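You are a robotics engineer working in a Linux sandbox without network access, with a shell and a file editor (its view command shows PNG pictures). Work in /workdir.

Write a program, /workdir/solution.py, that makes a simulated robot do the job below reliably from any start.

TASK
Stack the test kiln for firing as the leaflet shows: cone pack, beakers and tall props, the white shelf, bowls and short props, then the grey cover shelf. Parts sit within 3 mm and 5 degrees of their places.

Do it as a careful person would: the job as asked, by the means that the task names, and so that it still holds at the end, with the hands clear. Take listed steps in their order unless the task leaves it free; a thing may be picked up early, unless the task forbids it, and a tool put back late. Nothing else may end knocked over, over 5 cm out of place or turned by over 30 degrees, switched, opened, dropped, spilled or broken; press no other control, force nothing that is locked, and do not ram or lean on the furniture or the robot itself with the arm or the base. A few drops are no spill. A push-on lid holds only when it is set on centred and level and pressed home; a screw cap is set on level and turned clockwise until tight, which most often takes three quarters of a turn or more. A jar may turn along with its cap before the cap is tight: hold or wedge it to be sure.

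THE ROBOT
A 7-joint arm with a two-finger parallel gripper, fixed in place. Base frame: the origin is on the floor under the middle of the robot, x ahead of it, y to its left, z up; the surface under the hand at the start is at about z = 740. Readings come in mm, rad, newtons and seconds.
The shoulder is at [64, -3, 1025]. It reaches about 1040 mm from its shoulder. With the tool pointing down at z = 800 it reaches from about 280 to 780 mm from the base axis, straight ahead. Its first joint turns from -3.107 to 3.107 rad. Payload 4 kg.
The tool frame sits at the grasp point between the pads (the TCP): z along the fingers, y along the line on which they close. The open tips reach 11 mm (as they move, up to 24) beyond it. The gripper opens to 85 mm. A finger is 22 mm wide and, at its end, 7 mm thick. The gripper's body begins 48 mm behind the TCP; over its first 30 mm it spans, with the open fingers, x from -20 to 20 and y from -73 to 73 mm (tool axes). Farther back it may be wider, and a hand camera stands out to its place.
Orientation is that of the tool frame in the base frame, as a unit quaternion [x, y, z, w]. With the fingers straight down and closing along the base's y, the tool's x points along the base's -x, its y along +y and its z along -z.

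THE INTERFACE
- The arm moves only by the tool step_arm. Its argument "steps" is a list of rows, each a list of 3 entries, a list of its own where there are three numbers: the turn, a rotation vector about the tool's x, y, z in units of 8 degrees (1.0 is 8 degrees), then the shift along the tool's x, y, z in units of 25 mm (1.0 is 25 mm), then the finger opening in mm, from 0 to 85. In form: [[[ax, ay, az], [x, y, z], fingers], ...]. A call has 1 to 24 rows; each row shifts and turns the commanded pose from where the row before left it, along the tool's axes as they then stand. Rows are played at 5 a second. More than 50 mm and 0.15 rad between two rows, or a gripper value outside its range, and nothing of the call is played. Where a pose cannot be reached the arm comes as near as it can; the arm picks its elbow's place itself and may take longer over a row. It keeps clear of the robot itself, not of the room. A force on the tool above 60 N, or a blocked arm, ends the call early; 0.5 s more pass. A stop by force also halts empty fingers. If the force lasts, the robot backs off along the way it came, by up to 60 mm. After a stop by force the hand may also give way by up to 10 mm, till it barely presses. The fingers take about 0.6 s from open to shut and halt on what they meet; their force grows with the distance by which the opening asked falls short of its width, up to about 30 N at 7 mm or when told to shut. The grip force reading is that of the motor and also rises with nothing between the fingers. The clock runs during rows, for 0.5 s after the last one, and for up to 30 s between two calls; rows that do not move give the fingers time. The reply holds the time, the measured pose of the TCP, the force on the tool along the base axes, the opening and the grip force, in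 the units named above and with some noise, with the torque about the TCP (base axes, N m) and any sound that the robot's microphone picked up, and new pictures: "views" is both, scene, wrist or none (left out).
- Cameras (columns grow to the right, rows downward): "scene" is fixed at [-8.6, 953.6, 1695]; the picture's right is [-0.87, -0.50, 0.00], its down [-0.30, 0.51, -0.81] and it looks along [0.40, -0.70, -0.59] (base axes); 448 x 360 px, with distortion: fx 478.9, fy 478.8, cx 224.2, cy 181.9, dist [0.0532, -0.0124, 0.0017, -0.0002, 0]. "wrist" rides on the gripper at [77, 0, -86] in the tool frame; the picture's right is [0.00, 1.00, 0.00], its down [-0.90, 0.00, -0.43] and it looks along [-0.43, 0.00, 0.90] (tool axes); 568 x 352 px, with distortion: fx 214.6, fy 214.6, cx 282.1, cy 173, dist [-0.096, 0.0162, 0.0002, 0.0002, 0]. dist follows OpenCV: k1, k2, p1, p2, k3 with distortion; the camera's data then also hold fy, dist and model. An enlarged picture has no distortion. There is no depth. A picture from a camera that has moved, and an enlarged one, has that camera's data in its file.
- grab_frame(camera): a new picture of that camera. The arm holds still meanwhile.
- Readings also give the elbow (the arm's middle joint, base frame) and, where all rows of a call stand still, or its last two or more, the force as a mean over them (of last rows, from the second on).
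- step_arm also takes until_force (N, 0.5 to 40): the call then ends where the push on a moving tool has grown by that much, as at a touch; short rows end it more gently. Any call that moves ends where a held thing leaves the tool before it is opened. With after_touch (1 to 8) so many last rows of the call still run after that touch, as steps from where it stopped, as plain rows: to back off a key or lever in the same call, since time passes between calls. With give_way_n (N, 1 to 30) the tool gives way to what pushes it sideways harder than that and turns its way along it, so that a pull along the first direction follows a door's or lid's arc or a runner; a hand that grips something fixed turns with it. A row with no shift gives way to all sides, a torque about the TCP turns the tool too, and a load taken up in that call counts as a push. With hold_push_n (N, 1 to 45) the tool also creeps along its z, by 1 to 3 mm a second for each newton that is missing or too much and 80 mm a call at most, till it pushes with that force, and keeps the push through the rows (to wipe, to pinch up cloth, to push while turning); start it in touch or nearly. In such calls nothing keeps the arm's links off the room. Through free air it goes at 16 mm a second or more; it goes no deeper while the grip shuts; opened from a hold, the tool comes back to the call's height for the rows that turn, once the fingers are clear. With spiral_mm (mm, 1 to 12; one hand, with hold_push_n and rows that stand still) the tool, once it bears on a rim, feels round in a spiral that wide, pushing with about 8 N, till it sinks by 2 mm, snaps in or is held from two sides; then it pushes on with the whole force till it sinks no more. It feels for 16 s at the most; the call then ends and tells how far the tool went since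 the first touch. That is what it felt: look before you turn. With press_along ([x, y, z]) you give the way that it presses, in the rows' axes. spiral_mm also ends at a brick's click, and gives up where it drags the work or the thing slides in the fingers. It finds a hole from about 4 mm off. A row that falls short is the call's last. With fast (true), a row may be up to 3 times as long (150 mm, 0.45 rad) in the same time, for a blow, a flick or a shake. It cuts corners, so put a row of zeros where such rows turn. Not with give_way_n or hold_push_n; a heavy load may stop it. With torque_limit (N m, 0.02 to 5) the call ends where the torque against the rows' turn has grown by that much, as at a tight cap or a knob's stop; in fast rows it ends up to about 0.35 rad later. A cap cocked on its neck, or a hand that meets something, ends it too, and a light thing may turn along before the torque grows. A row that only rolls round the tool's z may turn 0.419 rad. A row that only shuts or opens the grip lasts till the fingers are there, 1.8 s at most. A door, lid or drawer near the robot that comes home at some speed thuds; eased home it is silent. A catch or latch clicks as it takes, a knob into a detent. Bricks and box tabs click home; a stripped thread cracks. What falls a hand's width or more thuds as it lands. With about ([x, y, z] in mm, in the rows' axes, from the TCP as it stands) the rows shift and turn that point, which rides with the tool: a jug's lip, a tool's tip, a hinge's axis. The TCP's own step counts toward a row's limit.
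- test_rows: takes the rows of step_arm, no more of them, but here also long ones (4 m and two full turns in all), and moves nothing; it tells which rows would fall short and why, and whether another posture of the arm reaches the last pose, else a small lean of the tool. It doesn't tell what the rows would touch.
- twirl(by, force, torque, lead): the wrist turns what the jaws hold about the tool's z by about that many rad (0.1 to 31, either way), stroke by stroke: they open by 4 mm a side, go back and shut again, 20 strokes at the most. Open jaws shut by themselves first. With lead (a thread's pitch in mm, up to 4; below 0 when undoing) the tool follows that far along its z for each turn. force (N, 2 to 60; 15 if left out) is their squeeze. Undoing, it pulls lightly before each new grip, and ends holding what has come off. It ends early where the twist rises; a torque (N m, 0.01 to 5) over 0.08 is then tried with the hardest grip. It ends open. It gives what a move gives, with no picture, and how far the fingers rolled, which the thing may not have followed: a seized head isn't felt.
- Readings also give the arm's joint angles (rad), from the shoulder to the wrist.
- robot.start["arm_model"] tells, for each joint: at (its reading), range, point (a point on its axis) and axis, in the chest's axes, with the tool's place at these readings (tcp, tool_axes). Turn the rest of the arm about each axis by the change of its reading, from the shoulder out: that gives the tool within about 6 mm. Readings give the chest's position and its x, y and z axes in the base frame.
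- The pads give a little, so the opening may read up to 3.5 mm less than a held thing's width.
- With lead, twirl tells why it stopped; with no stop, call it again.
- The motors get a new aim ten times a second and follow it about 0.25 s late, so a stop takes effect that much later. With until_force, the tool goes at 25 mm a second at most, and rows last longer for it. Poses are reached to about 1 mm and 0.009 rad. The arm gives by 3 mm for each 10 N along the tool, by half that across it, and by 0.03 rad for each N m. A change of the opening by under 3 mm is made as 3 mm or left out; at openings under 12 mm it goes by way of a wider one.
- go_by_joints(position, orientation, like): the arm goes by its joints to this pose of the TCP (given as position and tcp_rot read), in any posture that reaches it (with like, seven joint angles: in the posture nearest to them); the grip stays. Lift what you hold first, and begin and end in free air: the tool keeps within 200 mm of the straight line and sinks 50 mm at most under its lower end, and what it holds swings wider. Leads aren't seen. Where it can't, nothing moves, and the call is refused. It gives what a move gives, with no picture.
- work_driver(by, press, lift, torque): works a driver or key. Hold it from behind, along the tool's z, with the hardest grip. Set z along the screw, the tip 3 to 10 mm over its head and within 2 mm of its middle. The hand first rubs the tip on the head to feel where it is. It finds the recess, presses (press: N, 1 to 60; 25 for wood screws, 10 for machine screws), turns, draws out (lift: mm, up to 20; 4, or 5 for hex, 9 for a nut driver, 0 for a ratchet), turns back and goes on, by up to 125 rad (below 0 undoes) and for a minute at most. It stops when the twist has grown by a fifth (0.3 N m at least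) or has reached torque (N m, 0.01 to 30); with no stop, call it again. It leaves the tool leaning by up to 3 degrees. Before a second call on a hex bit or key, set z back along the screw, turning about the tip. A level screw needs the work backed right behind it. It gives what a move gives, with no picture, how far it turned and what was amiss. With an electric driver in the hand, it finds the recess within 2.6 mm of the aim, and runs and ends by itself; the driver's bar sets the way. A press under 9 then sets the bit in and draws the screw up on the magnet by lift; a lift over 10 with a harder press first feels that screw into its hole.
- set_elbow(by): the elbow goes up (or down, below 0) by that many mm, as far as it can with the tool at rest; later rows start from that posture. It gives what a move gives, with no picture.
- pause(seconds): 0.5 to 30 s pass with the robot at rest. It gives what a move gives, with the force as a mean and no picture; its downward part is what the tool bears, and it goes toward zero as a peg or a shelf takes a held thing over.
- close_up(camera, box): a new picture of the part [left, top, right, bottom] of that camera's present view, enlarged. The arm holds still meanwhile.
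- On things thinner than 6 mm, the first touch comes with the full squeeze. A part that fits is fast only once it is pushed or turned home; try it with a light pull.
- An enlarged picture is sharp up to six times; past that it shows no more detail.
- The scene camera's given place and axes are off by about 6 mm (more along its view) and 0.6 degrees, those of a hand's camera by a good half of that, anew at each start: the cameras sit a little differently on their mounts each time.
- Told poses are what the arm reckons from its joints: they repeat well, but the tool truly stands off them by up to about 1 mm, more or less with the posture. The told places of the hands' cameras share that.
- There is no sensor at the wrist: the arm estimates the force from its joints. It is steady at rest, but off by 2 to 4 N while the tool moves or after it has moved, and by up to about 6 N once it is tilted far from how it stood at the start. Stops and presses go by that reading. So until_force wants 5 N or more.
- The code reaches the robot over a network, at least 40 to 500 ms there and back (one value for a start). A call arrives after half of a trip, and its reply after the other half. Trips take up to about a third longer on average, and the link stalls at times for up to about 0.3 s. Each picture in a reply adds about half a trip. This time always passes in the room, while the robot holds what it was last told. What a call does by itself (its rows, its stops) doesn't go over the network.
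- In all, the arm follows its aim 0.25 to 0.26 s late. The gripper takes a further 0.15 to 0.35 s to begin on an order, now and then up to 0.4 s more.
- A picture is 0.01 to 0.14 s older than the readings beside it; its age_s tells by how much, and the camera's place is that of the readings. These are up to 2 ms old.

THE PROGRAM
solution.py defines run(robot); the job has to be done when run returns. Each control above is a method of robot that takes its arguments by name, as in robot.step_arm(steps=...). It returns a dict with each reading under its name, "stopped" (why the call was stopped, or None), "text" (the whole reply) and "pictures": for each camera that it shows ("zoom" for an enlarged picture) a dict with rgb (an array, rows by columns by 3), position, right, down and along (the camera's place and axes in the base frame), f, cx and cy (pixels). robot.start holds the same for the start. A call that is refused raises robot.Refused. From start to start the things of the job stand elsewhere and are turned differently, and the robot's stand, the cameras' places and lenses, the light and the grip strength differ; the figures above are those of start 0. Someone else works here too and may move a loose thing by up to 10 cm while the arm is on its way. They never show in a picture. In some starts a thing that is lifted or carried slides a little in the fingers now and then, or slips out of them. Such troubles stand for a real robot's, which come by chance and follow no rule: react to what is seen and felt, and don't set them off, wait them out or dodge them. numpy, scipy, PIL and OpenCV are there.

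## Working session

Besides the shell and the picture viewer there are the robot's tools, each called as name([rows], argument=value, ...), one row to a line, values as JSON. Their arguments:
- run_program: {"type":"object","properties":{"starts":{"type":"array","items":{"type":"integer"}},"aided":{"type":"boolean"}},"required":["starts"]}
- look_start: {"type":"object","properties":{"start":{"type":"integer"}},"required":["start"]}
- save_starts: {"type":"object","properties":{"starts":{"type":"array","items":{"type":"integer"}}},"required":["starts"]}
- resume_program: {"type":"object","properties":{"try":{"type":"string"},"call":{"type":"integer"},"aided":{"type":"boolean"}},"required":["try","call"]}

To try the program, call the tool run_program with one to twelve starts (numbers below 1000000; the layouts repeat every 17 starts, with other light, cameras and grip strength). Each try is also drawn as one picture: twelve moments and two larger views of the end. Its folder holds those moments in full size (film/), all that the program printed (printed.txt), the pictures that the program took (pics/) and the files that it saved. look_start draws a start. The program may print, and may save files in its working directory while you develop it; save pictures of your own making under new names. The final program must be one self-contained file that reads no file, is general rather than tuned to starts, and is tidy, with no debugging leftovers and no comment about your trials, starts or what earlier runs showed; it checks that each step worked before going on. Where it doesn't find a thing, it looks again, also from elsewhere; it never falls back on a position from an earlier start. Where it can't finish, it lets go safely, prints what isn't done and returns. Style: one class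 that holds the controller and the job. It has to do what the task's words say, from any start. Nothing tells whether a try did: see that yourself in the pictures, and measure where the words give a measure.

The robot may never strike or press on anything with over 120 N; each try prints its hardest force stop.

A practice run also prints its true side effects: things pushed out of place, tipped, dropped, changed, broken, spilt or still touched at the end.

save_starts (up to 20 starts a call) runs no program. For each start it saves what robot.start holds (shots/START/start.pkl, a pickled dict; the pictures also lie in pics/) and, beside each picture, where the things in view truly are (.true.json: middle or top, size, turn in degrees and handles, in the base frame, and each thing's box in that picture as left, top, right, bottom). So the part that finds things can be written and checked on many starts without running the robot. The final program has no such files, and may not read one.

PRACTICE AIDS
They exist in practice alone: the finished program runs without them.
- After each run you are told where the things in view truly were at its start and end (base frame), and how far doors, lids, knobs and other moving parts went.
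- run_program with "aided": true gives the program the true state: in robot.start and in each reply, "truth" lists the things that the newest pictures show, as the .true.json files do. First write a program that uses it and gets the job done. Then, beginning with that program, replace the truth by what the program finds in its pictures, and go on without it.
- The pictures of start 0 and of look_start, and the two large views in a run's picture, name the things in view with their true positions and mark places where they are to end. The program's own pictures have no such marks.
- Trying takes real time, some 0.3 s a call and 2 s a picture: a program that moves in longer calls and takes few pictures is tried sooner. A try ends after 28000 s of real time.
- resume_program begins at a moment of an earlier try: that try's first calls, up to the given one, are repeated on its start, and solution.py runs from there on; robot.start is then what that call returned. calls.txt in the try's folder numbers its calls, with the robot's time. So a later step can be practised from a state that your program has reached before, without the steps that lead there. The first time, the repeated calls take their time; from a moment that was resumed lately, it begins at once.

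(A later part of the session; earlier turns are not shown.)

```bash
cd /workdir; cat dev/job.py
```

```text
    # ---- keeping track of the parts ----

    @staticmethod
    def upright(thing):
        return thing.turn[2, 2] > 0.99

    @staticmethod
    def fallen(thing):
        return bool(thing.turn[2, 2] < 0.8)

    def span(self, thing):
        """The heights of the thing's lowest and highest points."""
        heights = self.edge_points(thing)[:, 2]
        return heights.min() - COLLAR_HEIGHT * (KINDS[thing.kind].shape == "shelf"), heights.max()

    def frame(self, thing, margin):
        """Points round the thing that a close look has to take in."""
        kind = KINDS[thing.kind]
        rings = [self.circle(kind.radius + margin, z, count=8)[0] for z in (-margin / 2, kind.height + margin / 2)]
        return self.in_base(thing, np.vstack(rings))

    def on_kiln(self):
        return [thing for thing in self.things if self.apart(self.middle(thing), self.kiln.point) < KILN_RADIUS]

    def covered(self, thing):
        """Whether a shelf of the stack lies over the thing."""
        return any(KINDS[other.kind].shape == "shelf" and other.point[2] > max(thing.point[2], self.kiln.point[2]) + 40
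                   and self.apart(other.point, self.middle(thing)) < KINDS[other.kind].radius for other in self.things)

    def forget(self, thing):
        self.things = [other for other in self.things if other is not thing]

    def update(self, thing, views, reach, doubtful=False):
        """Measures the thing anew in these pictures; tells whether it is there, or None if they do not show its place.
        A doubtful thing may be the other way round and, if it has fallen, lie at any height and tilt."""
        guesses, loose, posts = [thing], doubtful and not self.upright(thing), self.obstacles(thing)
        if self.covered(thing) or self.likeness(thing, views, posts)[1][0] < 0.2:
            return None
        if doubtful and "prop" not in thing.kind:
            on_end = KINDS[thing.kind].shape == "round" and abs(thing.turn[2, 2]) > 0.8
            guesses.append(self.shifted(thing, np.pi * np.eye(6)[3 if on_end else 5], self.middle(thing)))
        fit, moved = (self.best_fit(guesses, views, posts, shift, loose) for shift in (0, reach))
        if moved.likeness > fit.likeness + 0.06:
            fit = moved
        if doubtful and fit.likeness < SURE_FIT and KINDS[thing.kind].shape != "shelf":
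            spot = np.array([*self.middle(thing)[:2], self.span(thing)[0]])
            ways = self.postures(thing.kind, False) + self.postures(thing.kind, True)
            other = self.best_fit([self.resting(thing.kind, spot, *way) for way in ways], views, posts, reach)
            if other.likeness > fit.likeness + 0.06:
                fit = other
        self.note('update', fit, thing) #DEV
        if fit.likeness < GOOD_FIT:
            return False
        thing.point, thing.turn = fit.point, fit.turn
        return True

    def view_from(self, point, side, height, points=None, back=0):
        """A picture of the point from this height over it, this far to its left and this far toward the robot,
        or from as much higher as is safe."""
        outward = self.azimuth(point)
        eye = point + height * UP + side * self.heading(outward + np.pi / 2) - back * self.heading(outward)
        options = np.array([(lift, yaw * DEG, lean * DEG, roll * DEG) for lift in (0, 30, 60, 100, 150)
                            for yaw in (0, -70, 70) for lean in (-12, 0, 14, 28) for roll in (-20, 0, 20)])
        poses = np.array([self.eye_pose(eye + lift * UP, outward + yaw, *tilts) for lift, yaw, *tilts in options])
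        turns = self.turn_of(poses)
        eyes = poses[:, :3] + turns @ self.eye
        right, down, along = self.eye_axes @ np.einsum("nij,ni->jn", turns, point - eyes)
        costs = ((right / along / 1.2) ** 2 + ((down / along + 0.15) / 0.6) ** 2
                 + np.linalg.norm(eyes - eye, axis=1) / 80 + options[:, 1:] ** 2 @ [0.3, 0.5, 1.0]
                 + 100 * ~self.reachable(poses) + 10 * np.maximum(25 - self.clearance(poses, self.moving_shape()), 0))
        self.travel(poses[costs.argmin()])
        return self.look(points)

    def neighbours_unmoved(self, point, busy):
        """Whether the things round this point still stand where they did, as far as a wide picture shows them."""
        view, posts = self.look(), self.cylinders(self.in_hand()) if self.held else self.cylinders(busy)
        shifts = np.mgrid[-2:3:2, -2:3:2, :1].reshape(3, -1).T
        for thing in self.things:
            if thing is busy or thing.doubted or self.covered(thing) or np.linalg.norm(thing.point - point) > 170:
                continue
            share, seen = self.likeness(thing, [view], np.vstack([self.obstacles(thing), posts]), shifts, 2.0)
            self.note('neighbour', thing, (share.max(), seen.mean())) #DEV
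            if seen.mean() > 0.35 and share.max() < 0.4:
                thing.doubted = True
                return False
        return True

    def inspect(self, thing):
        """Measures the thing from two sides, with its height and tilt if it has fallen, or searches for it if it is not
        there; tells whether it was."""
        self.opening = 85.0
        height = 330 if KINDS[thing.kind].shape == "shelf" else 200
        views = [self.view_from(self.middle(thing), side, height, self.frame(thing, 16)) for side in (70, -70)]
        thing.inspected = self.update(thing, views, 9, doubtful=True) is not False
        if not thing.inspected:
            self.refuted.append(thing)
            self.search(thing)
        return thing.inspected

    def review(self, views):
        """Checks the known things against wide pictures."""
        for thing in sorted(self.things, key=lambda thing: -thing.point[2]):
            before = thing.point, thing.turn
            there = self.update(thing, views, 6)
            if there is False:
                self.forget(thing)
            elif np.linalg.norm(thing.point - before[0]) < 4.5:
                thing.point, thing.turn = before
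            else:
                thing.place, thing.inspected = None, False

    def survey(self):
        """Looks over the whole table, and again from elsewhere while parts are missing; tells whether all are found."""
        for spots, height in SURVEYS:
            views = []
            for x, y in spots:
                self.travel(self.eye_pose(self.in_base(self.kiln, np.array([x, y, height])), 0.0, 14 * DEG))
                self.opening = 85.0
                views.append(self.look())
            self.review(views)
            self.find_parts(views)
            if not self.missing():
                return True
        return False

    def search(self, thing):
        """Looks for a thing that is not where it was."""
        print(f"Looking again for the {thing.kind}.")
        self.forget(thing)
        self.rise(max(0, self.table + 200 - self.pose()[2]), 25)
        self.opening = 85.0
        views = [self.view_from(thing.point, side, 340) for side in (90, -90)]
        self.review(views)
        self.find_parts(views, FAIR_FIT)
        if self.missing():
            self.survey()

    # ---- grips ----

    def ways_to_hold(self, name, turning):
        """The grips on a part, as hand poses in its own frame: from above, or from all sides for turning it over.
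        Grips of one family are alike but for the part's symmetry."""
        kind, grips = KINDS[name], []
        all_round = np.arange(0, 360, 2.5) * DEG

        def add(tips, yaws, roll, lean, width, family, cost=0.0, play=16):
            tcp = tips - self.tip(width) * self.turn_of([0, 0, 0, 0, roll, lean])[:, 2]
            grips.extend(Record(pose=np.array([*self.spin(yaw) @ tcp, yaw, roll, lean]), width=width,
                                opening=min(width + play, 85), family=(roll, lean, *family), cost=cost) for yaw in yaws)

        leans = np.arange(-180, 180, 7.5) if turning else np.arange(-10, 56, 2.5 if kind.shape == "shelf" else 5)
        for lean in leans * DEG:
            sine, cosine = np.sin(lean), np.cos(lean)
            if kind.shape == "round":
                holds = [(0.62 * kind.height, 4), (0.62 * kind.height, 10)]
                for z, depth in holds if turning else [(kind.height - kind.hold, kind.hold)]:
                    tips = np.array([depth * sine, 0, z - depth * cosine])
                    add(tips, all_round[::4], 0, lean, 2 * kind.radius, [depth], cost=(depth < 5) / 2)
            elif kind.shape == "pack":
                for yaw, width in zip(np.arange(4) * np.pi / 2, PACK_SIZE[[1, 0, 1, 0]]):
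                    for ahead in (5, -1):
                        tips = np.array([ahead * sine, 0, 2.5 + 11 * abs(sine)])
                        cost = (width == PACK_SIZE[0]) / 2 + (5 - ahead) / 10
                        add(tips, [yaw], 0, lean, width, [yaw, ahead], cost)
            elif 0 <= lean < 42 * DEG:
                depth = max(2, 13 - 22 * sine)
                sunk = 22 * cosine + (depth + 22 * sine) * np.tan(lean)
                inner = 4.7 + min(3, (32.4 - sunk) / 2)
                for side, front in ((0, inner + sunk), (np.pi, -inner)):
                    tips = np.array([front - 11 * cosine, 0, kind.height - depth - 11 * sine])
                    add(tips, THIRDS + side, 0, lean, SPOKE_WIDTH, [side], play=7)
        if turning and kind.shape == "round":
            for side in (-1, 1):
                tips = np.array([0, 7 * side, kind.height / 2])
                add(tips, all_round, side * np.pi / 2, 0, kind.height, [], cost=4)
        return grips

    def on(self, place, poses):
        """Hand poses given in the frame of a thing or a place, in the base frame."""
        return self.pose_of(self.in_base(place, poses), place.turn @ self.turn_of(poses))

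    def grip_costs(self, grips, place, thing):
        """How awkward each grip is on the thing when it is at this place; infinite where it cannot be done."""
        poses = self.on(place, np.array([grip.pose for grip in grips]))
        headroom = 30 if KINDS[thing.kind].shape == "shelf" else 60
        possible = ((abs(poses[:, 4]) < 0.45) & (abs(poses[:, 5]) < 1.2)
                    & self.reachable(poses, thing) & self.reachable(self.raised(poses, headroom), thing))
        ground = self.span(place)[0]
        level = max(ground, place.point[2]) if self.upright(place) else ground
        gaps = np.full(len(grips), -1.0)
        for width, opening in {(grip.width, grip.opening) for grip in grips}:
            these = possible & np.array([grip.width == width for grip in grips])
            these[these] = self.lowest(poses[these], self.hand_shape(width)) > ground + 1.2
            if these.any():
                gaps[these] = self.clearance(poses[these], self.hand_shape(opening), thing, level)
        twist = abs(poses[:, 3] - self.azimuth(poses))
        strain = np.maximum(np.linalg.norm(self.wrist(poses), axis=1) - self.stretch(None)[1] + 20, 0) / 40
        costs = 0.5 * twist**2 + poses[:, 4:] ** 2 @ [8, 2] + strain + 6 * np.exp(-np.maximum(gaps, 0) / 4)
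        return np.where(gaps > 1, costs, np.inf)

    def choose_grip(self, thing, place, origin=None):
        """The best grip to take the thing by, and the grip of its family that it is set down by."""
        origin = origin or thing
        grips = self.grips[thing.kind, self.fallen(origin) or self.fallen(place)]
        taking, setting = self.grip_costs(grips, origin, thing), self.grip_costs(grips, place, thing)
        best = {}
        for index in np.argsort(-setting):
            best[grips[index].family] = index
        costs = taking + [setting[best[grip.family]] + grip.cost for grip in grips]
        if np.isinf(costs.min()):
            return None
        grip = grips[costs.argmin()]
        return Record(taking=grip, setting=grips[best[grip.family]], cost=costs.min())

    def spare_spots(self, thing):
        """Spots on the open table with room for the thing, the best first."""
        shelf, radius = KINDS[thing.kind].shape == "shelf", KINDS[thing.kind].radius
        posts = self.obstacles(None if shelf else thing)
        fan = self.heading(np.arange(-70, 71, 5) * DEG)
        spots = np.vstack([self.shoulder + reach * fan for reach in range(400, 660, 50)])
        spots[:, 2] = self.table
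        behind, beside, _ = (spots - self.kiln.point).T
        spots = spots[(behind > radius + 70 - TABLE_FRONT) & (abs(beside) < 560)]
        room = (self.apart(spots[:, None], posts) - posts[:, 3]).min(1) - radius
        ample = 70 if self.upright(thing) else 130
        merit = np.minimum(room, ample) - 0.03 * np.linalg.norm(spots - thing.point, axis=1)
        spots = self.peaks(np.where(room > 15, merit, -np.inf), spots, -np.inf, 90, 5)
        if shelf:
            empty = [np.array(rest[:3]) for rest in self.rests
                     if all(self.apart(other.point, rest) > radius + KINDS[other.kind].radius for other in self.things)]
            spots = empty + [spot + COLLAR_HEIGHT * UP for spot in spots]
        return spots

    def spare_place(self, thing):
        """Where and how to set the thing down so that it gets nearer to being put in its place: standing if that can
        be done, else lying so that it can be stood up next."""
        yaws = np.arange(0, 360, 30) * DEG if KINDS[thing.kind].shape != "round" else [0.0]
        spots, place = self.spare_spots(thing), next(place for place in self.places if place.kind == thing.kind)
        for lying in (False, True) if self.fallen(thing) else (False,):
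            for spot in spots:
                standing = [Record(kind=thing.kind, point=spot, turn=self.spin(yaw)) for yaw in yaws]
                steps = [(step, [place]) for step in standing]
                if lying:
                    ways = self.postures(thing.kind, True)[:24:3]
                    steps = [(self.resting(thing.kind, spot, *way), standing[::3]) for way in ways]
                options = []
                for step, goals in steps:
                    there = self.choose_grip(thing, step)
                    onward = [self.choose_grip(thing, goal, step) for goal in goals if there]
                    options += [(there.cost + plan.cost, step) for plan in onward if plan]
                    if there and not lying and not any(onward):
                        options.append((there.cost + 20, step))
                if options:
                    return min(options, key=lambda option: option[0])[1]
        return None

    def gets_boxed_in(self, thing):
        """Whether the stack, by the time the part is due, would leave the hand too little room at it."""
        top = max(place.point[2] for place in self.places if place.kind == thing.kind) + 55
        grips = self.grips[thing.kind, False]
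        now = self.grip_costs(grips, thing, thing).min()
        self.rests.append((*self.kiln.point[:2], top, KINDS["white shelf"].radius))
        later = self.grip_costs(grips, thing, thing).min()
        self.rests.pop()
        return later >= now + 1.2
< truncated lines 266-281 >
...plan is None:
                return None
            grip = plan.taking
            aim = self.on(thing, grip.pose)
            height = self.span(thing)[1] + 9 - self.lowest(aim[None], self.hand_shape(grip.opening))[0]
            self.opening = min(self.opening, grip.opening)
            if not self.travel(self.raised(aim, height)):
                return None
            self.fingers(grip.opening)
            there = self.update(thing, [self.look(self.frame(thing, 10))], 6)
            if there is False or not self.neighbours_unmoved(thing.point, thing):
                self.search(thing)
                return None
            feasible = np.isfinite(self.grip_costs([grip], thing, thing)[0])
            if feasible and self.near(self.on(thing, grip.pose), aim, 6, 0.12):
                plan.height = height
                return plan
        return None

    def take(self, thing, plan):
        """Grips the thing and lifts it off; tells whether it is in the hand."""
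        grip = plan.taking
        if self.descend(self.on(thing, grip.pose), plan.height - 3):
            self.fingers(0.0)
            self.note('shut', thing) #DEV
            if not self.reading["stopped"] and abs(self.reading["width"] - grip.width + 1) < 4:
                turn = self.turn_of(grip.pose).T
                point = (thing.point - self.reading["position"]) @ self.measured_turn()
                point[1] = -turn[1] @ grip.pose[:3]
                self.held = Record(thing=thing, width=self.reading["width"], turn=turn, point=point)
                thing.place = None
                self.rise(20, 8)
                return True
            self.fingers(grip.opening)
        self.rise(plan.height + 10)
        self.search(thing)
        return False

    def in_hand(self):
        turn, held = self.measured_turn(), self.held
        return Record(kind=held.thing.kind, point=self.reading["position"] + turn @ held.point, turn=turn @ held.turn)

    def measure_held(self, steady=False):
        """Looks at how the part sits in the fingers, in which it may have slid or, unless it hangs steady, swung."""
        thing, tcp, turn = self.in_hand(), np.array(self.reading["position"]), self.measured_turn()
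        frame, posts = self.frame(thing, 8), self.obstacles(self.held.thing)
        view = self.look(np.vstack([frame, frame - 18 * UP]))
        across = turn[:, 1]
        level = np.cross(across, UP)
        freedom = np.zeros((6, 6))
        freedom[:3, :3] = 8 * UP, level, 0.3 * across
        freedom[3:, 3:] = (0.015 if steady else 0.04) * across, 0.01 * level, 0.01 * UP
        slides = np.arange(-27, 5, 1.5)[:, None] * UP
        fits = []
        for swing in [0] if steady else [0, -1.5, 1.5, -3, 3, -5, 5, -8, 8]:
            shares = self.likeness(self.shifted(thing, swing * freedom[3], tcp), [view], posts, slides, 1.5)[0]
            for slide in [0 * UP] + self.peaks(shares, slides, 0, 4, 3 if steady else 1):
                fit = self.refine(thing, [view], posts, freedom, tcp, np.array([slide[2] / 8, 0, 0, swing, 0, 0]))
                risen = max(fit.point[2] - thing.point[2] - 1, 0)
                fit.likeness = self.likeness(fit, [view], posts, slack=0.8)[0][0] - 0.02 * abs(swing) - 0.02 * risen
                fits.append(fit)
        fit = max(fits, key=lambda fit: fit.likeness)
        self.note('held', fit, thing) #DEV
        if fit.likeness > 0.5:
            self.held.point, self.held.turn = turn.T @ (fit.point - tcp), turn.T @ fit.turn

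    def set_down(self, place, plan):
        """Sets the held part down at the place and lets go; tells whether it got there."""
        thing = self.held.thing
        wanted = self.turn_of(self.on(place, plan.setting.pose)) @ self.turn_of(plan.taking.pose).T

        def goal():
            turn = wanted @ self.held.turn.T
            return self.pose_of(place.point + AIM - turn @ self.held.point, turn)

        if not self.travel(self.raised(goal(), 30)) or not self.neighbours_unmoved(place.point, thing):
            return False
        hanging = KINDS[thing.kind].shape == "round" and self.upright(thing) and self.upright(place)
        for steady in (hanging, False, False):
            self.measure_held(steady)
            self.descend(goal(), 12)
            self.note('down', self.in_hand(), place) #DEV
            if not self.holds():
                return False
            if self.pose()[2] < goal()[2] + 2.5:
                break
            self.rise(100 if hanging else 30)
        else:
            return False
        self.fingers(plan.setting.opening)
        self.held = None
        thing.point, thing.turn = place.point, wanted
        self.rise(self.span(thing)[1] + 22 - self.lowest(self.pose()[None], self.hand_shape(self.opening))[0], 12)
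        return True

    def let_go(self):
        """Puts what the hand still holds back where it came from, or else straight down."""
        if self.holds():
            thing = self.held.thing
            turn = thing.turn @ self.held.turn.T
            goal = self.pose_of(thing.point - turn @ self.held.point, turn)
            if not self.travel(self.raised(goal, 30)):
                goal = self.raised(self.pose(), self.table - self.span(self.in_hand())[0])
            self.descend(goal, min(12, self.pose()[2] - goal[2]))
        else:
            print(f"The {self.held.thing.kind} slipped out of the fingers.")
        self.fingers(min(self.held.width + 14, 85))
        self.forget(self.held.thing)
        self.held = None
        self.rise(max(60, self.table + 200 - self.pose()[2]), 20)

    @staticmethod
    def offset(thing, place):
        """How far the thing is from the place, as a share of what is allowed."""
        shape, swing = KINDS[thing.kind].shape, place.turn.T @ thing.turn
        period = {"round": 1e-9, "pack": 2 * np.pi, "shelf": 120 * DEG}[shape]
        yaw = (np.arctan2(swing[1, 0], swing[0, 0]) + period / 2) % period - period / 2
        tilt = np.arccos(np.clip(swing[2, 2], -1, 1))
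        return max(np.linalg.norm(thing.point - place.point) / 3, np.hypot(yaw, tilt) / (5 * DEG))

    def carry(self, thing, place):
        """Moves the thing to the place, and sees afterward where it is."""
        self.note('carry', thing, place) #DEV
        self.begun = True
        plan, stood = self.approach(thing, place), self.upright(thing)
        if plan is None or not self.take(thing, plan):
            return
        if not self.set_down(place, plan):
            self.let_go()
            self.survey()
            return
        thing.inspected = stood and self.upright(thing)
        if self.update(thing, [self.look(self.frame(thing, 12))], 9) is False:
            self.forget(thing)
            self.survey()

    # ---- the job ----

    def lay_out(self):
        """The places of all parts, in the order in which they are filled."""
        shelf = KINDS["tall prop"].height
        upper = shelf + KINDS["white shelf"].height
        polar = [(0, 0, 0),
                 *((BEAKER_CIRCLE, bearing, 0) for bearing in BEAKER_PLACES.values()),
                 *((COLLAR_CIRCLE, bearing, 0) for bearing in THIRDS),
                 (0, 0, shelf),
                 *((BOWL_CIRCLE, bearing + 60 * DEG, upper) for bearing in THIRDS),
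                 *((COLLAR_CIRCLE, bearing, upper) for bearing in THIRDS),
                 (0, 0, upper + KINDS["short prop"].height)]
        for name, (radius, bearing, z) in zip(PARTS, polar):
            point = self.in_base(self.kiln, radius * self.heading(np.float64(bearing)) + z * UP)
            turn = self.kiln.turn @ self.spin(-np.pi / 2 * (name == "cone pack"))
            self.places.append(Record(kind=name, point=point, turn=turn, stage=z + (name != "cone pack"), tries=0))

    def open_places(self):
        """The places still to be filled. A part counts as placed when it is well within the tolerance, or just
        within it after several tries."""
        for place in self.places:
            for thing in self.things:
                if (thing.kind == place.kind and thing.place is None and not self.covered(thing)
                        and self.offset(thing, place) < (0.6 if place.tries < 3 else 0.9)):
                    thing.place = place
        return [place for place in self.places if not any(thing.place is place for thing in self.things)]

    def target(self, place):
        """The place as it is aimed at: what stands on the white shelf goes by where that shelf has come to lie."""
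        shelf = next(thing for thing in self.things if thing.kind == "white shelf")
        if shelf.place is None or place.point[2] < shelf.point[2] + 5:
            return place
        yaw = np.arctan2(*(shelf.place.turn.T @ shelf.turn)[1::-1, 0])
        moved = shelf.point + self.spin((yaw + 60 * DEG) % (120 * DEG) - 60 * DEG) @ (place.point - shelf.place.point)
        share = 0.5 if place.kind == "bowl" else 1.0
        return Record(kind=place.kind, point=place.point + share * (moved - place.point) * [1, 1, 0], turn=place.turn)

    def check_stack(self):
        """Looks into the stack from three sides; tells whether all that it shows of the placed parts is in order."""
        placed = [thing for thing in self.things if thing.place]
        top = max(self.span(thing)[1] for thing in placed) - self.kiln.point[2]
        points = np.vstack([self.circle(115, z, self.kiln.point, 12)[0] for z in (0, top)])
        self.opening = 85.0
        views = [self.view_from(self.kiln.point, side, 290, points, back)
                 for side, back in ((240, 0), (0, 220), (-240, 0))]
        sound = True
        for thing in placed:
            if self.covered(thing):
                share, seen = self.coloured_share(thing, views)
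                self.note('covered', thing, (share, seen)) #DEV
                if seen > 0.03 and share < 0.5 and not thing.doubted:
                    thing.place, thing.doubted, sound = None, True, False
            elif self.update(thing, views, 6) is False:
                self.forget(thing)
                sound = False
            elif self.offset(thing, thing.place) > 0.9:
                thing.place, sound = None, False
        self.find_parts(views, FAIR_FIT)
        return sound

    def in_the_way(self, due, place):
        """The highest part on the kiln that has to come off before the due one can go to this place, if any."""
        def blocks(thing):
            if thing.place:
                return thing.place.stage > place.stage
            return thing.kind != place.kind or self.apart(self.middle(thing), place.point) < 65

        blocking = [thing for thing in self.on_kiln() if thing is not due and blocks(thing)]
        return max(blocking, key=lambda thing: self.span(thing)[1], default=None)

    def put_aside(self, thing):
        """A move of the thing to the open table or, where the hand has no room at it, of one of its neighbours
        or of the top of the stack."""
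        def gap(other):
            return self.apart(self.middle(other), self.middle(thing)) - KINDS[other.kind].radius

        others = [other for other in self.things if other is not thing]
        placed = [other for other in others if other.place]
        beside = [other for other in others if gap(other) < 130 and abs(self.span(other)[0] - self.span(thing)[0]) < 40
                  and (other.place is None or other.point[2] > thing.point[2] - 25)]
        if not self.graspable(thing, beside):
            top = max(placed, key=lambda other: self.span(other)[1], default=None)
            beside = [top] if self.graspable(thing, beside + placed) else []
        for other in [thing, *sorted(beside, key=gap)]:
            spare = self.spare_place(other)
            if spare:
                return other, spare
        return thing, None

    def next_move(self, place):
        """The part to move next and where to, for this place to be filled."""
        def distances(thing):
            return max(self.apart(thing.point, self.kiln.point), KILN_RADIUS), self.apart(thing.point, place.point)

        loose = [thing for thing in self.things if thing.place is None]
        due = min((thing for thing in loose if thing.kind == place.kind), key=distances)
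        blocking = self.in_the_way(due, place)
        if blocking:
            return self.put_aside(blocking)
        for thing in loose:
            if thing is due or KINDS[thing.kind].shape != "round":
                continue
            if self.fallen(thing) or self.gets_boxed_in(thing):
                other, spare = self.put_aside(thing)
                if spare:
                    return other, spare
        if self.fallen(due) or self.choose_grip(due, self.target(place)) is None:
            return self.put_aside(due)
        place.tries += 1
        return due, self.target(place)

    def look_under_shelf(self):
        """Moves a shelf that a lost part may have rolled under; tells whether there was one left to move."""
        for thing in self.things:
            if KINDS[thing.kind].shape == "shelf" and thing.place is None and thing.kind not in self.looked_under:
                self.looked_under.append(thing.kind)
                spare = self.spare_place(thing)
                if spare:
                    self.carry(thing, spare)
                    return True
        return False

    def stack(self):
        """Fills the places in their order; gives the reason if it cannot go on."""
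        if not self.measure_kiln():
            return "the kiln was not found"
        self.lay_out()
        for _ in range(80):
            if self.missing() and not self.survey():
                if self.begun and self.look_under_shelf():
                    continue
                return "not found: " + ", ".join(self.missing())
            if not all(thing.inspected or self.inspect(thing) for thing in self.things):
                continue
            waiting = self.open_places()
            if (not waiting or KINDS[waiting[0].kind].shape == "shelf") and not self.check_stack():
                continue
            if not waiting:
                return None
            thing, goal = self.next_move(waiting[0])
            if goal is None:
                return f"the hand finds no way to take the {thing.kind}"
            self.carry(thing, goal)
        return "too many tries"

    def run(self):
        try:
            self.unfold()
            trouble = self.stack()
        except self.robot.Refused as refusal:
            trouble = f"a move was refused ({refusal})"
        with suppress(self.robot.Refused):
            if self.held:
                self.let_go()
            self.opening = 85.0
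            self.unfold()
        if trouble:
            undone = [place.kind for place in self.open_places()] if self.places else PARTS
            print(f"Not finished: {trouble}. Not in place: {', '.join(undone)}.")
        else:
            print("The kiln is stacked.")


def run(robot):
    KilnStacker(robot).run()
```

```bash
cd /workdir; cat dev/see.py
```

```text
    # ---- the parts' shapes ----

    @staticmethod
    def loft(rings, painted):
        """Points on the edges of the surface through these closed rings. Each row holds the point, the way along
        the edge, the normals on its two sides, whether it is a crease and whether it has the part's colour."""
        rings = np.array(rings, float)
        ahead = np.roll(rings, -1, axis=1)
        normals = np.cross(ahead[1:] - rings[:-1], rings[1:] - ahead[:-1])
        normals /= np.linalg.norm(normals, axis=-1, keepdims=True)
        rows = []
        for i, j in np.ndindex(len(rings) - 2, rings.shape[1]):
            edges = [(ahead[i + 1, j], normals[i, j], i in (0, len(rings) - 3))]
            if i + 3 < len(rings):
                edges.append((rings[i + 2, j], normals[i + 1, j - 1], False))
            for end, beside, outermost in edges:
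                start, normal = rings[i + 1, j], normals[i + 1, j]
                count, crease = int(np.ceil(np.linalg.norm(end - start) / 4.2)), outermost or beside @ normal < 0.75
                step = (end - start) / count
                rows += [[*(start + step * (k + 0.5)), *step, *beside, *normal, crease, painted] for k in range(count)]
        return np.array(rows)

    def edge_model(self, kind):
        def solid(rings, painted=True):
            first, last = ((ring + ring.mean(0)) / 2 for ring in (rings[0], rings[-1]))
            return self.loft([first, *rings, last], painted)

        if kind.shape == "round":
            return solid([self.circle(radius * 1.002, z, count=36)[0] for radius, z in kind.profile])
        if kind.shape == "pack":
            bearings = (np.arange(4)[:, None] * 90 + [0, 30, 60, 90]).ravel() * DEG
            core = np.repeat([(1, 1, 0), (-1, 1, 0), (-1, -1, 0), (1, -1, 0)], 4, axis=0) * (PACK_SIZE / 2 - PACK_EDGE)
            base = [core + PACK_EDGE * np.cos(a) * self.heading(bearings)
                    + (PACK_SIZE[2] / 2 + np.sign(a) * (PACK_SIZE[2] / 2 - PACK_EDGE) + PACK_EDGE * np.sin(a)) * UP
                    for a in np.array([-75, -45, -15, 15, 45, 75]) * DEG]
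            base = [base[0] * [0.01, 0.01, 1], *base, base[-1] * [0.01, 0.01, 1]]
            corners = self.heading(THIRDS - np.pi / 2)
            cones = [solid([corners * radius + (x, 0, z) for radius, z in CONE_PROFILE], False) for x in CONE_PLACES]
            return np.vstack([solid(base), *cones])
        edge = np.arcsin(SPOKE_WIDTH / 2 / SHELF_HOLE)
        window = np.vstack([SHELF_HOLE * self.heading(np.linspace(120 * DEG - edge, edge, 16)),
                            SPOKE_WIDTH / np.sqrt(3) * self.heading(60 * DEG)])
        wider = 2 * window - window.mean(0)
        top = kind.height * UP
        rings = np.array([wider, window, window + top, wider + top])
        disc = solid([self.circle(kind.radius, z, count=72)[0] for z in (0, kind.height)], False)
        return np.vstack([disc, *(self.loft(rings @ self.spin(a).T, False) for a in THIRDS)])

    def edge_points(self, thing):
        return self.in_base(thing, self.models[thing.kind])

    # ---- seeing the parts ----

    @staticmethod
    def chroma(rgb):
        red, green, blue = np.moveaxis(np.log(rgb + 6), -1, 0)
        return np.stack([red - green, (red + green) / 2 - blue], -1)

    def develop(self, view):
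        """Adds to a picture what the search for parts works on."""
        smooth = cv2.GaussianBlur(view.rgb, (0, 0), np.clip(view.f / 400, 0.5, 1.3))
        tint = (self.chroma(smooth) - self.cast).astype(np.float32)
        view.tone, view.clear, view.colours = np.log(smooth + 12), self.unhidden(view), {}
        view.hue = np.degrees(np.arctan2(tint[..., 1], tint[..., 0])) % 360
        view.saturation = np.linalg.norm(tint, axis=-1)
        return view

    @staticmethod
    def colour(view, name):
        """How much each pixel has the colour of this kind of part."""
        if name not in view.colours:
            low, high, pale = KINDS[name].colour or (-9, 369, 1e-9)
            view.colours[name] = (np.clip((view.saturation / pale - 1) / 0.75, 0, 1)
                                  * np.clip(np.minimum(view.hue - low, high - view.hue) / 4 + 0.6, 0, 1))
        return view.colours[name]

    def contrast(self, view, pixels, step):
        return np.linalg.norm(self.sample(view.tone, pixels + step) - self.sample(view.tone, pixels - step), axis=-1)

    def polarity(self, view, name, pixels, outward):
        """1 at edges that may be the outline of a part of this kind; little where its colour is stronger outside."""
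        inside, outside = (self.sample(self.colour(view, name), side) * self.sample(view.saturation, side)
                           for side in (pixels - outward, pixels + outward))
        return np.clip(((inside + 0.05) / (outside + 0.05) - 0.55) / 0.3, 0.1, 1)

    def in_sight(self, points, eye, posts):
        """Whether none of the upright cylinders stands between these points and the camera above them."""
        rays, offsets = (eye - points)[:, None], posts[:, :2] - points[:, None, :2]
        enter, leave = (np.clip((z - points[:, 2:]) / np.maximum(rays[..., 2], 1), 0, 1)
                        for z in (posts[:, 4], posts[:, 2] - 2))
        nearest = np.clip((offsets * rays[..., :2]).sum(-1) / ((rays[..., :2] ** 2).sum(-1) + 1e-6), enter, leave)
        return ~((leave > enter) & (self.apart(offsets, nearest[..., None] * rays) < posts[:, 3])).any(1)

    def contour(self, thing, view, posts):
        """The thing's edges that the camera sees: points in the base frame, the way outward across them in the picture,
        their lengths as seen, and the pixels to a millimetre."""
        model, eye = self.models[thing.kind], self.camera(view)[0]
        sight = (eye - thing.point) @ thing.turn - model[:, :3]
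        front, back = ((model[:, k:k + 3] * sight).sum(1) > 0 for k in (6, 9))
        shown = (front != back) | (front & (model[:, 12] > 0))
        model, outline = model[shown], (front != back)[shown]
        points = self.in_base(thing, model)
        along, outward = (self.project(view, points + way @ thing.turn.T) - self.project(view, points)
                          for way in (model[:, 3:6], model[:, 6:9] + model[:, 9:12]))
        length = np.linalg.norm(along, axis=1) + 1e-6
        across = along[:, ::-1] * [1, -1] / length[:, None]
        across[(across * outward).sum(1) < 0] *= -1
        scale = view.f / max((thing.point - eye) @ view.axes[2], 40)
        length = np.minimum(length / scale, 5)
        return Record(points=points, across=across, painted=model[:, 13] > 0, outline=outline, scale=scale,
                      length=length, weight=length * self.in_sight(points, eye, posts))

    def likeness(self, thing, views, posts, shifts=np.zeros((1, 3)), slack=1.3):
        """For each shift of the thing, the share of its contour that shows as an edge of its colour, and how many
        whole views of it that share rests on."""
        found, seen = np.zeros(len(shifts)), np.zeros(len(shifts))
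        for view in views:
            edges = self.contour(thing, view, posts)
            pixels = self.project(view, edges.points + shifts[:, None])
            telling = np.where(edges.painted, 1, 0.25)
            weight = telling * edges.weight * self.sample(view.clear, pixels) / (telling @ edges.length)
            if not weight.any():
                continue
            step, colour = edges.across * max(1.2, slack * edges.scale), self.colour(view, thing.kind)
            sharp = np.minimum(self.contrast(view, pixels, step) / 0.3, 1)
            inside, outside = self.sample(colour, pixels - step), self.sample(colour, pixels + step)
            painted = np.where(edges.outline, inside * self.polarity(view, thing.kind, pixels, step),
                               np.maximum(inside, outside))
            found += (weight * sharp * np.where(edges.painted, painted, 1)).sum(1)
            seen += weight.sum(1)
        return found / (seen + 0.05), seen

    def coloured_share(self, thing, views):
        """The share of the thing's visible surface that has its colour, and how much of the surface that is."""
        model, posts = self.models[thing.kind], self.obstacles(thing)
        points = self.edge_points(thing)
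        found = seen = 0.0
        for view in views:
            eye, pixels = self.camera(view)[0], self.project(view, points)
            facing = ((model[:, 9:12] @ thing.turn.T) * (eye - points)).sum(1) > 0.3 * np.linalg.norm(eye - thing.point)
            weight = facing * model[:, 13] * self.in_sight(points, eye, posts) * self.sample(view.clear, pixels)
            found, seen = found + weight @ self.sample(self.colour(view, thing.kind), pixels), seen + weight.sum()
        return found / (seen + 1), seen / len(model)

    @staticmethod
    def shifted(thing, twist, pivot):
        turn = Rotation.from_rotvec(twist[3:]).as_matrix()
        return Record(kind=thing.kind, point=pivot + turn @ (thing.point - pivot) + twist[:3], turn=turn @ thing.turn)

    def refine(self, thing, views, posts, freedom, pivot=None, prior=None):
        """Fits the thing's contour to the edges in the pictures. Each row of freedom is a way in which it may
        differ from its pose so far: a shift and a turn about the pivot, as large as is to be expected."""
        pivot = thing.point if pivot is None else pivot
        amounts = np.zeros(len(freedom)) if prior is None else prior
        fitted = self.shifted(thing, amounts @ freedom, pivot)
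        for reach in (3.0, 2.0, 1.2, 0.8):
            slopes, gaps, weights = [], [], []
            for view in views:
                edges = self.contour(fitted, view, posts)
                span = max(1.6, reach * edges.scale)
                offsets = np.linspace(-span, span, 25)
                pixels = self.project(view, edges.points)
                lines = pixels[:, None] + offsets[:, None] * edges.across[:, None]
                step = edges.across[:, None] * 0.8
                polarity = self.polarity(view, thing.kind, lines, 2.5 * step)
                contrast = self.contrast(view, lines, step)
                contrast *= np.where((edges.outline & edges.painted)[:, None], polarity, 1)
                best = (contrast * (1 - 0.6 * (offsets / span) ** 2)).argmax(1)[:, None]
                peak = np.maximum(contrast - 0.7 * np.take_along_axis(contrast, best, 1), 1e-9)
                peak *= abs(offsets - offsets[best]) < 2
                moves = freedom[:, None, :3] + np.cross(freedom[:, None, 3:], edges.points - pivot)
                slope = ((self.project(view, edges.points + 0.01 * moves) - pixels) * edges.across).sum(-1).T * 100
                blur = np.hypot(0.5, 0.15 * edges.scale)
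                slopes.append(slope / blur)
                gaps.append((peak * offsets).sum(1) / peak.sum(1) / blur)
                sharp = np.clip(contrast.max(1) / 0.15 - 0.2, 0, 1)
                weights.append(edges.weight / 12 * self.sample(view.clear, lines).min(1) * sharp)
            slopes, gaps, weights = np.vstack(slopes), np.concatenate(gaps), np.concatenate(weights)
            change = np.zeros(len(freedom))
            for _ in range(5):
                trusted = slopes.T * (weights / (1 + ((gaps - slopes @ change) / (1.2 * reach)) ** 2))
                change = np.linalg.solve(trusted @ slopes + np.eye(len(freedom)), trusted @ gaps - amounts)
            amounts = amounts + change
            fitted = self.shifted(thing, amounts @ freedom, pivot)
        return fitted

    def postures(self, name, fallen):
        """The ways in which a part stands, or lies when it has fallen: its turn and its height over the ground."""
        kind, yaws = KINDS[name], np.arange(0, 360, 15) * DEG
        if not fallen:
            return [(self.spin(yaw), 0.0) for yaw in yaws[:{"round": 1, "pack": 12, "shelf": 8}[kind.shape]]]
        tips, lying = [Rotation.from_euler("x", np.pi / 2).as_matrix()], []
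        if kind.shape == "round":
            walls = [np.subtract(kind.profile[wall + 1], kind.profile[wall]) for wall in kind.lies_on]
            tips = [Rotation.from_euler("y", np.arctan2(rise, flare)).as_matrix() for flare, rise in walls]
        for tipped in tips:
            lift = -(self.models[name][:, :3] @ tipped[2]).min()
            lying += [(self.spin(yaw) @ tipped, lift) for yaw in yaws]
        if "prop" in name:
            return lying[:12]
        return lying + [(FINGERS_DOWN, kind.height)] * (kind.shape == "round")

    @staticmethod
    def resting(name, spot, turn, lift):
        """A part in this posture with its middle over the spot."""
        return Record(kind=name, point=spot + lift * UP - turn[:, 2] * [1, 1, 0] * KINDS[name].height / 2, turn=turn)

    @staticmethod
    def middle(thing):
        return thing.point + thing.turn[:, 2] * KINDS[thing.kind].height / 2

    def best_fit(self, guesses, views, posts, reach, loose=False):
        """The guess that fits the pictures best once it is shifted by up to reach and refined, with its likeness.
        A loose thing may also be tilted or stand higher or lower."""
        steps = np.linspace(-reach, reach, 2 * int(np.ceil(reach / 3)) + 1)
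        shifts = np.stack(np.meshgrid(steps, steps, 0), -1).reshape(-1, 3)
        rough = []
        for guess in guesses:
            share, seen = self.likeness(guess, views, posts, shifts, 2.0)
            share *= np.minimum(seen / (0.7 * seen.max() + 1e-6), 1)
            point = guess.point + shifts[share.argmax()]
            rough.append((share.max(), Record(kind=guess.kind, point=point, turn=guess.turn)))
        fits = []
        for _, guess in sorted(rough, key=lambda pair: -pair[0])[:3]:
            spins = KINDS[guess.kind].shape != "round" or abs(guess.turn[2, 2]) < 0.9
            freedom = np.diag([4, 4, 6 * loose, 0.15 * loose, 0.15 * loose, 0.15 * spins])
            fit = self.refine(guess, views, posts, freedom, self.middle(guess))
            fit.likeness, fit.seen = (value[0] for value in self.likeness(fit, views, posts))
            fits.append(fit)
        return max(fits, key=lambda fit: self.likeness(fit, views, posts, slack=0.8)[0][0] + 0.02 * self.upright(fit))

    def on_table(self, points):
        local = (points - self.kiln.point) @ self.kiln.turn
        back = np.where(abs(local[..., 1]) < LEAFLET_SPAN, LEAFLET_FOOT, TABLE_BACK)
        return (local[..., 0] > -TABLE_FRONT) & (local[..., 0] < back) & (abs(local[..., 1]) < TABLE_HALF)

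    def plans(self, views, images, z, centre, half, cell):
        """The mean of one image from each view on the level plane at z, where the hand does not hide it."""
        corner, size = centre[:2] - half, 2 * np.asarray(half)
        seen = sum(self.floor_plan(view, view.clear, corner, size, z, cell) for view in views)
        total = sum(self.floor_plan(view, view.clear * image, corner, size, z, cell)
                    for view, image in zip(views, images))
        return total / np.maximum(seen, 0.5), seen, self.grid(corner, size, z, cell)

    @staticmethod
    def peaks(score, cells, least, apart, count):
        spots = []
        while len(spots) < count and score.max() > least:
            spots.append(cells[np.unravel_index(score.argmax(), score.shape)])
            score = np.where(np.linalg.norm(cells - spots[-1], axis=-1) < apart, -np.inf, score)
        return spots

    def supports(self):
        """The level surfaces that small parts come to rest on, highest first: middle and radius."""
        shelves = [(thing.point + KINDS[thing.kind].height * UP, KINDS[thing.kind].radius)
                   for thing in self.things if KINDS[thing.kind].shape == "shelf"]
        levels = shelves + [(self.kiln.point, KILN_RADIUS), (self.kiln.point - KILN_HEIGHT * UP, TABLE_HALF * 1.5)]
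        return sorted(levels, key=lambda level: -level[0][2])

    def coloured_spots(self, name, views):
        """Spots on the supports where the colour of this kind of part stands out, and no known part explains it."""
        shapes = [self.edge_points(thing) for thing in self.things]
        shapes.append(np.vstack([self.circle(KILN_RADIUS, z, self.kiln.point)[0] for z in (0, 20 - KILN_HEIGHT)]))
        spots, vivid = [], 4 * KINDS[name].colour[2]
        for centre, radius in self.supports():
            images = [self.colour(view, name) * np.minimum(view.saturation / vivid, 2) for view in views]
            for view, image in zip(views, images):
                for shape in shapes:
                    if shape[:, 2].max() > centre[2] + 5:
                        self.blank(image, self.project(view, shape))
            half = np.minimum(radius, [TABLE_FRONT, TABLE_HALF])
            share, seen, cells = self.plans(views, images, centre[2] + 11, centre, half, 3.0)
            score = self.ring_mean(share, -9, 12, 3.0) - self.ring_mean(share, 45, 60, 3.0)
            score *= np.minimum(0.6 + 0.2 * seen, 1) * (self.on_table(cells) & (self.apart(cells, centre) < radius))
            if radius > KILN_RADIUS:
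                for *foot, taken in [(*self.kiln.point, KILN_RADIUS), *self.rests]:
                    score *= self.apart(cells, foot) > taken
            spots += [spot - 11 * UP for spot in self.peaks(score, cells, 0.25, 26, 18)]
        return sorted(spots, key=lambda spot: spot[2])

    def shelf_spots(self, views, heights):
        """Spots at these heights over the table where the pictures show a pale disc with a darker middle."""
        scores, grids, images = [], [], [view.tone.mean(-1) for view in views]
        for z in self.table + np.array(heights):
            light, seen, cells = self.plans(views, images, z + 9, self.kiln.point, [TABLE_FRONT, TABLE_HALF], 3.0)
            light = np.where(seen > 0.5, light, np.median(light[seen > 0.5]))
            hole, inner, outer, beyond = (self.ring_mean(light, *radii, 3.0)
                                          for radii in ((18, 38), (47, 62), (78, 90), (100, 112)))
            scores.append(np.minimum(inner - hole, 2 * (outer - beyond)) * self.on_table(cells))
            grids.append(cells - 9 * UP)
        return self.peaks(np.array(scores), np.array(grids), 0.08, 100, 3)

    def find_shelves(self, views):
        """Looks for missing shelves where they lie level, on a rest or on props, and then at any height and tilt."""
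        level = [turn for turn, _ in self.postures("white shelf", False)]
        tilted = [Rotation.from_rotvec(tilt * DEG * axis).as_matrix() @ turn for turn in level
                  for tilt in (12, 25) for axis in self.heading(np.arange(0, 360, 45) * DEG)]
        rounds = [([REST_HEIGHT], level), ([KILN_HEIGHT + 100], level), (range(10, 130, 10), level + tilted)]
        fits = []
        for heights, turns in rounds:
            if not any(KINDS[name].shape == "shelf" for name in self.missing()):
                return
            for spot in self.shelf_spots(views, heights):
                guesses = [Record(kind="white shelf", point=spot, turn=turn) for turn in turns]
                fit = self.best_fit(guesses, views, self.obstacles(), 9, loose=turns is not level)
                if fit.likeness < GOOD_FIT or turns is not level:
                    fit = self.best_fit([fit], views, self.obstacles(), 9, loose=True)
                fit.kind = self.shelf_kind(fit, views)
                if self.merit(fit) > 0.8:
                    self.admit(fit)
                elif self.merit(fit) > GOOD_FIT:
                    fits.append(fit)
        for fit in sorted(fits, key=self.merit, reverse=True):
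            self.admit(fit)

    def overlaps(self, thing):
        """Whether the thing would reach into the kiln's body or into a known part."""
        points = self.edge_points(thing) - self.kiln.point
        if ((np.linalg.norm(points[:, :2], axis=1) < KILN_RADIUS - 4) & (points[:, 2] < -10)).any():
            return True
        balls = self.in_base(thing, self.outline(thing))[:, None]
        return any(np.linalg.norm(balls - self.in_base(other, self.outline(other)), axis=-1).min() < 3.5
                   or np.linalg.norm(self.middle(thing) - self.middle(other)) < 20 for other in self.things)

    def missing(self):
        return [name for name in KINDS if sum(thing.kind == name for thing in self.things) < PARTS.count(name)]

    def find_parts(self, views, least=0.0):
        """Adds to the known things the missing ones that the pictures show with this merit at least."""
        self.find_shelves(views)
        for fit in self.candidates(views, fallen=False):
            if self.merit(fit) > SURE_FIT:
                self.admit(fit)
        for postures in [(False, True)] if self.begun else [(False,), (True,)]:
            fits = [fit for fallen in postures for fit in self.candidates(views, fallen)]
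            for fit in sorted(fits, key=self.merit, reverse=True):
                if self.merit(fit) > least:
                    self.admit(fit)

    def candidates(self, views, fallen):
        """Fits of a standing or a fallen part at each spot that has the colour of a missing one."""
        for colour in dict.fromkeys(KINDS[name].colour for name in self.missing() if KINDS[name].colour):
            names = [name for name in KINDS if KINDS[name].colour == colour]
            for spot in self.coloured_spots(names[0], views):
                if not set(names) & set(self.missing()):
                    break
                posts, probe = self.obstacles(), Record(kind=names[0], point=spot, turn=np.eye(3))
                ranks = [np.linalg.norm(view.eye - spot) / 1000 - self.likeness(probe, [view], posts)[1][0]
                         for view in views]
                guesses = [self.resting(name, spot, *way) for name in names for way in self.postures(name, fallen)]
                yield self.best_fit(guesses, [views[index] for index in np.argsort(ranks)[:3]], posts, 21)

    def merit(self, fit):
        """How far a fit can be trusted: less if little of it is seen, or if a closer look has refuted its like."""
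        wrong = sum(other.kind == fit.kind and np.linalg.norm(self.middle(other) - self.middle(fit)) < 12
                    for other in self.refuted)
        return fit.likeness - 0.15 * max(1.7 - fit.seen, 0) - 0.15 * wrong

    def shelf_kind(self, shelf, views):
        """Tells the shelves apart by how light they are against the table, allowing that white clips in a glare."""
        face = self.in_base(shelf, self.circle(55, 9)[0])
        around = self.circle(190, self.table - shelf.point[2], shelf.point)[0]
        ratios = []
        for view in views:
            lights = [self.visible(view, view.tone, points).mean(-1) for points in (face, around)]
            if min(map(len, lights)) > 12:
                ratios.append(np.median(lights[0]) - min(np.median(lights[1]), np.log(140)))
        return "white shelf" if ratios and np.median(ratios) > 0.47 else "grey shelf"

    def admit(self, fit):
        """Takes a good fit among the known things. What has fallen or turns up late still wants a closer look."""
        if (fit.likeness > GOOD_FIT and fit.seen > 0.3 and fit.kind in self.missing()
                and not self.overlaps(fit) and not self.covered(fit)):
            fit.place, fit.doubted = None, False
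            fit.inspected = self.upright(fit) and fit.kind != "cone pack" and not self.begun
            self.things.append(fit)
            on_rest = KINDS[fit.kind].shape == "shelf" and abs(fit.point[2] - self.table - REST_HEIGHT) < 4
            if on_rest and not self.begun and all(self.apart(fit.point, rest) > 2 * REST_RADIUS for rest in self.rests):
                self.rests.append((*fit.point, REST_RADIUS))
        self.note('admit', fit, any(fit is t for t in self.things)) #DEV
```

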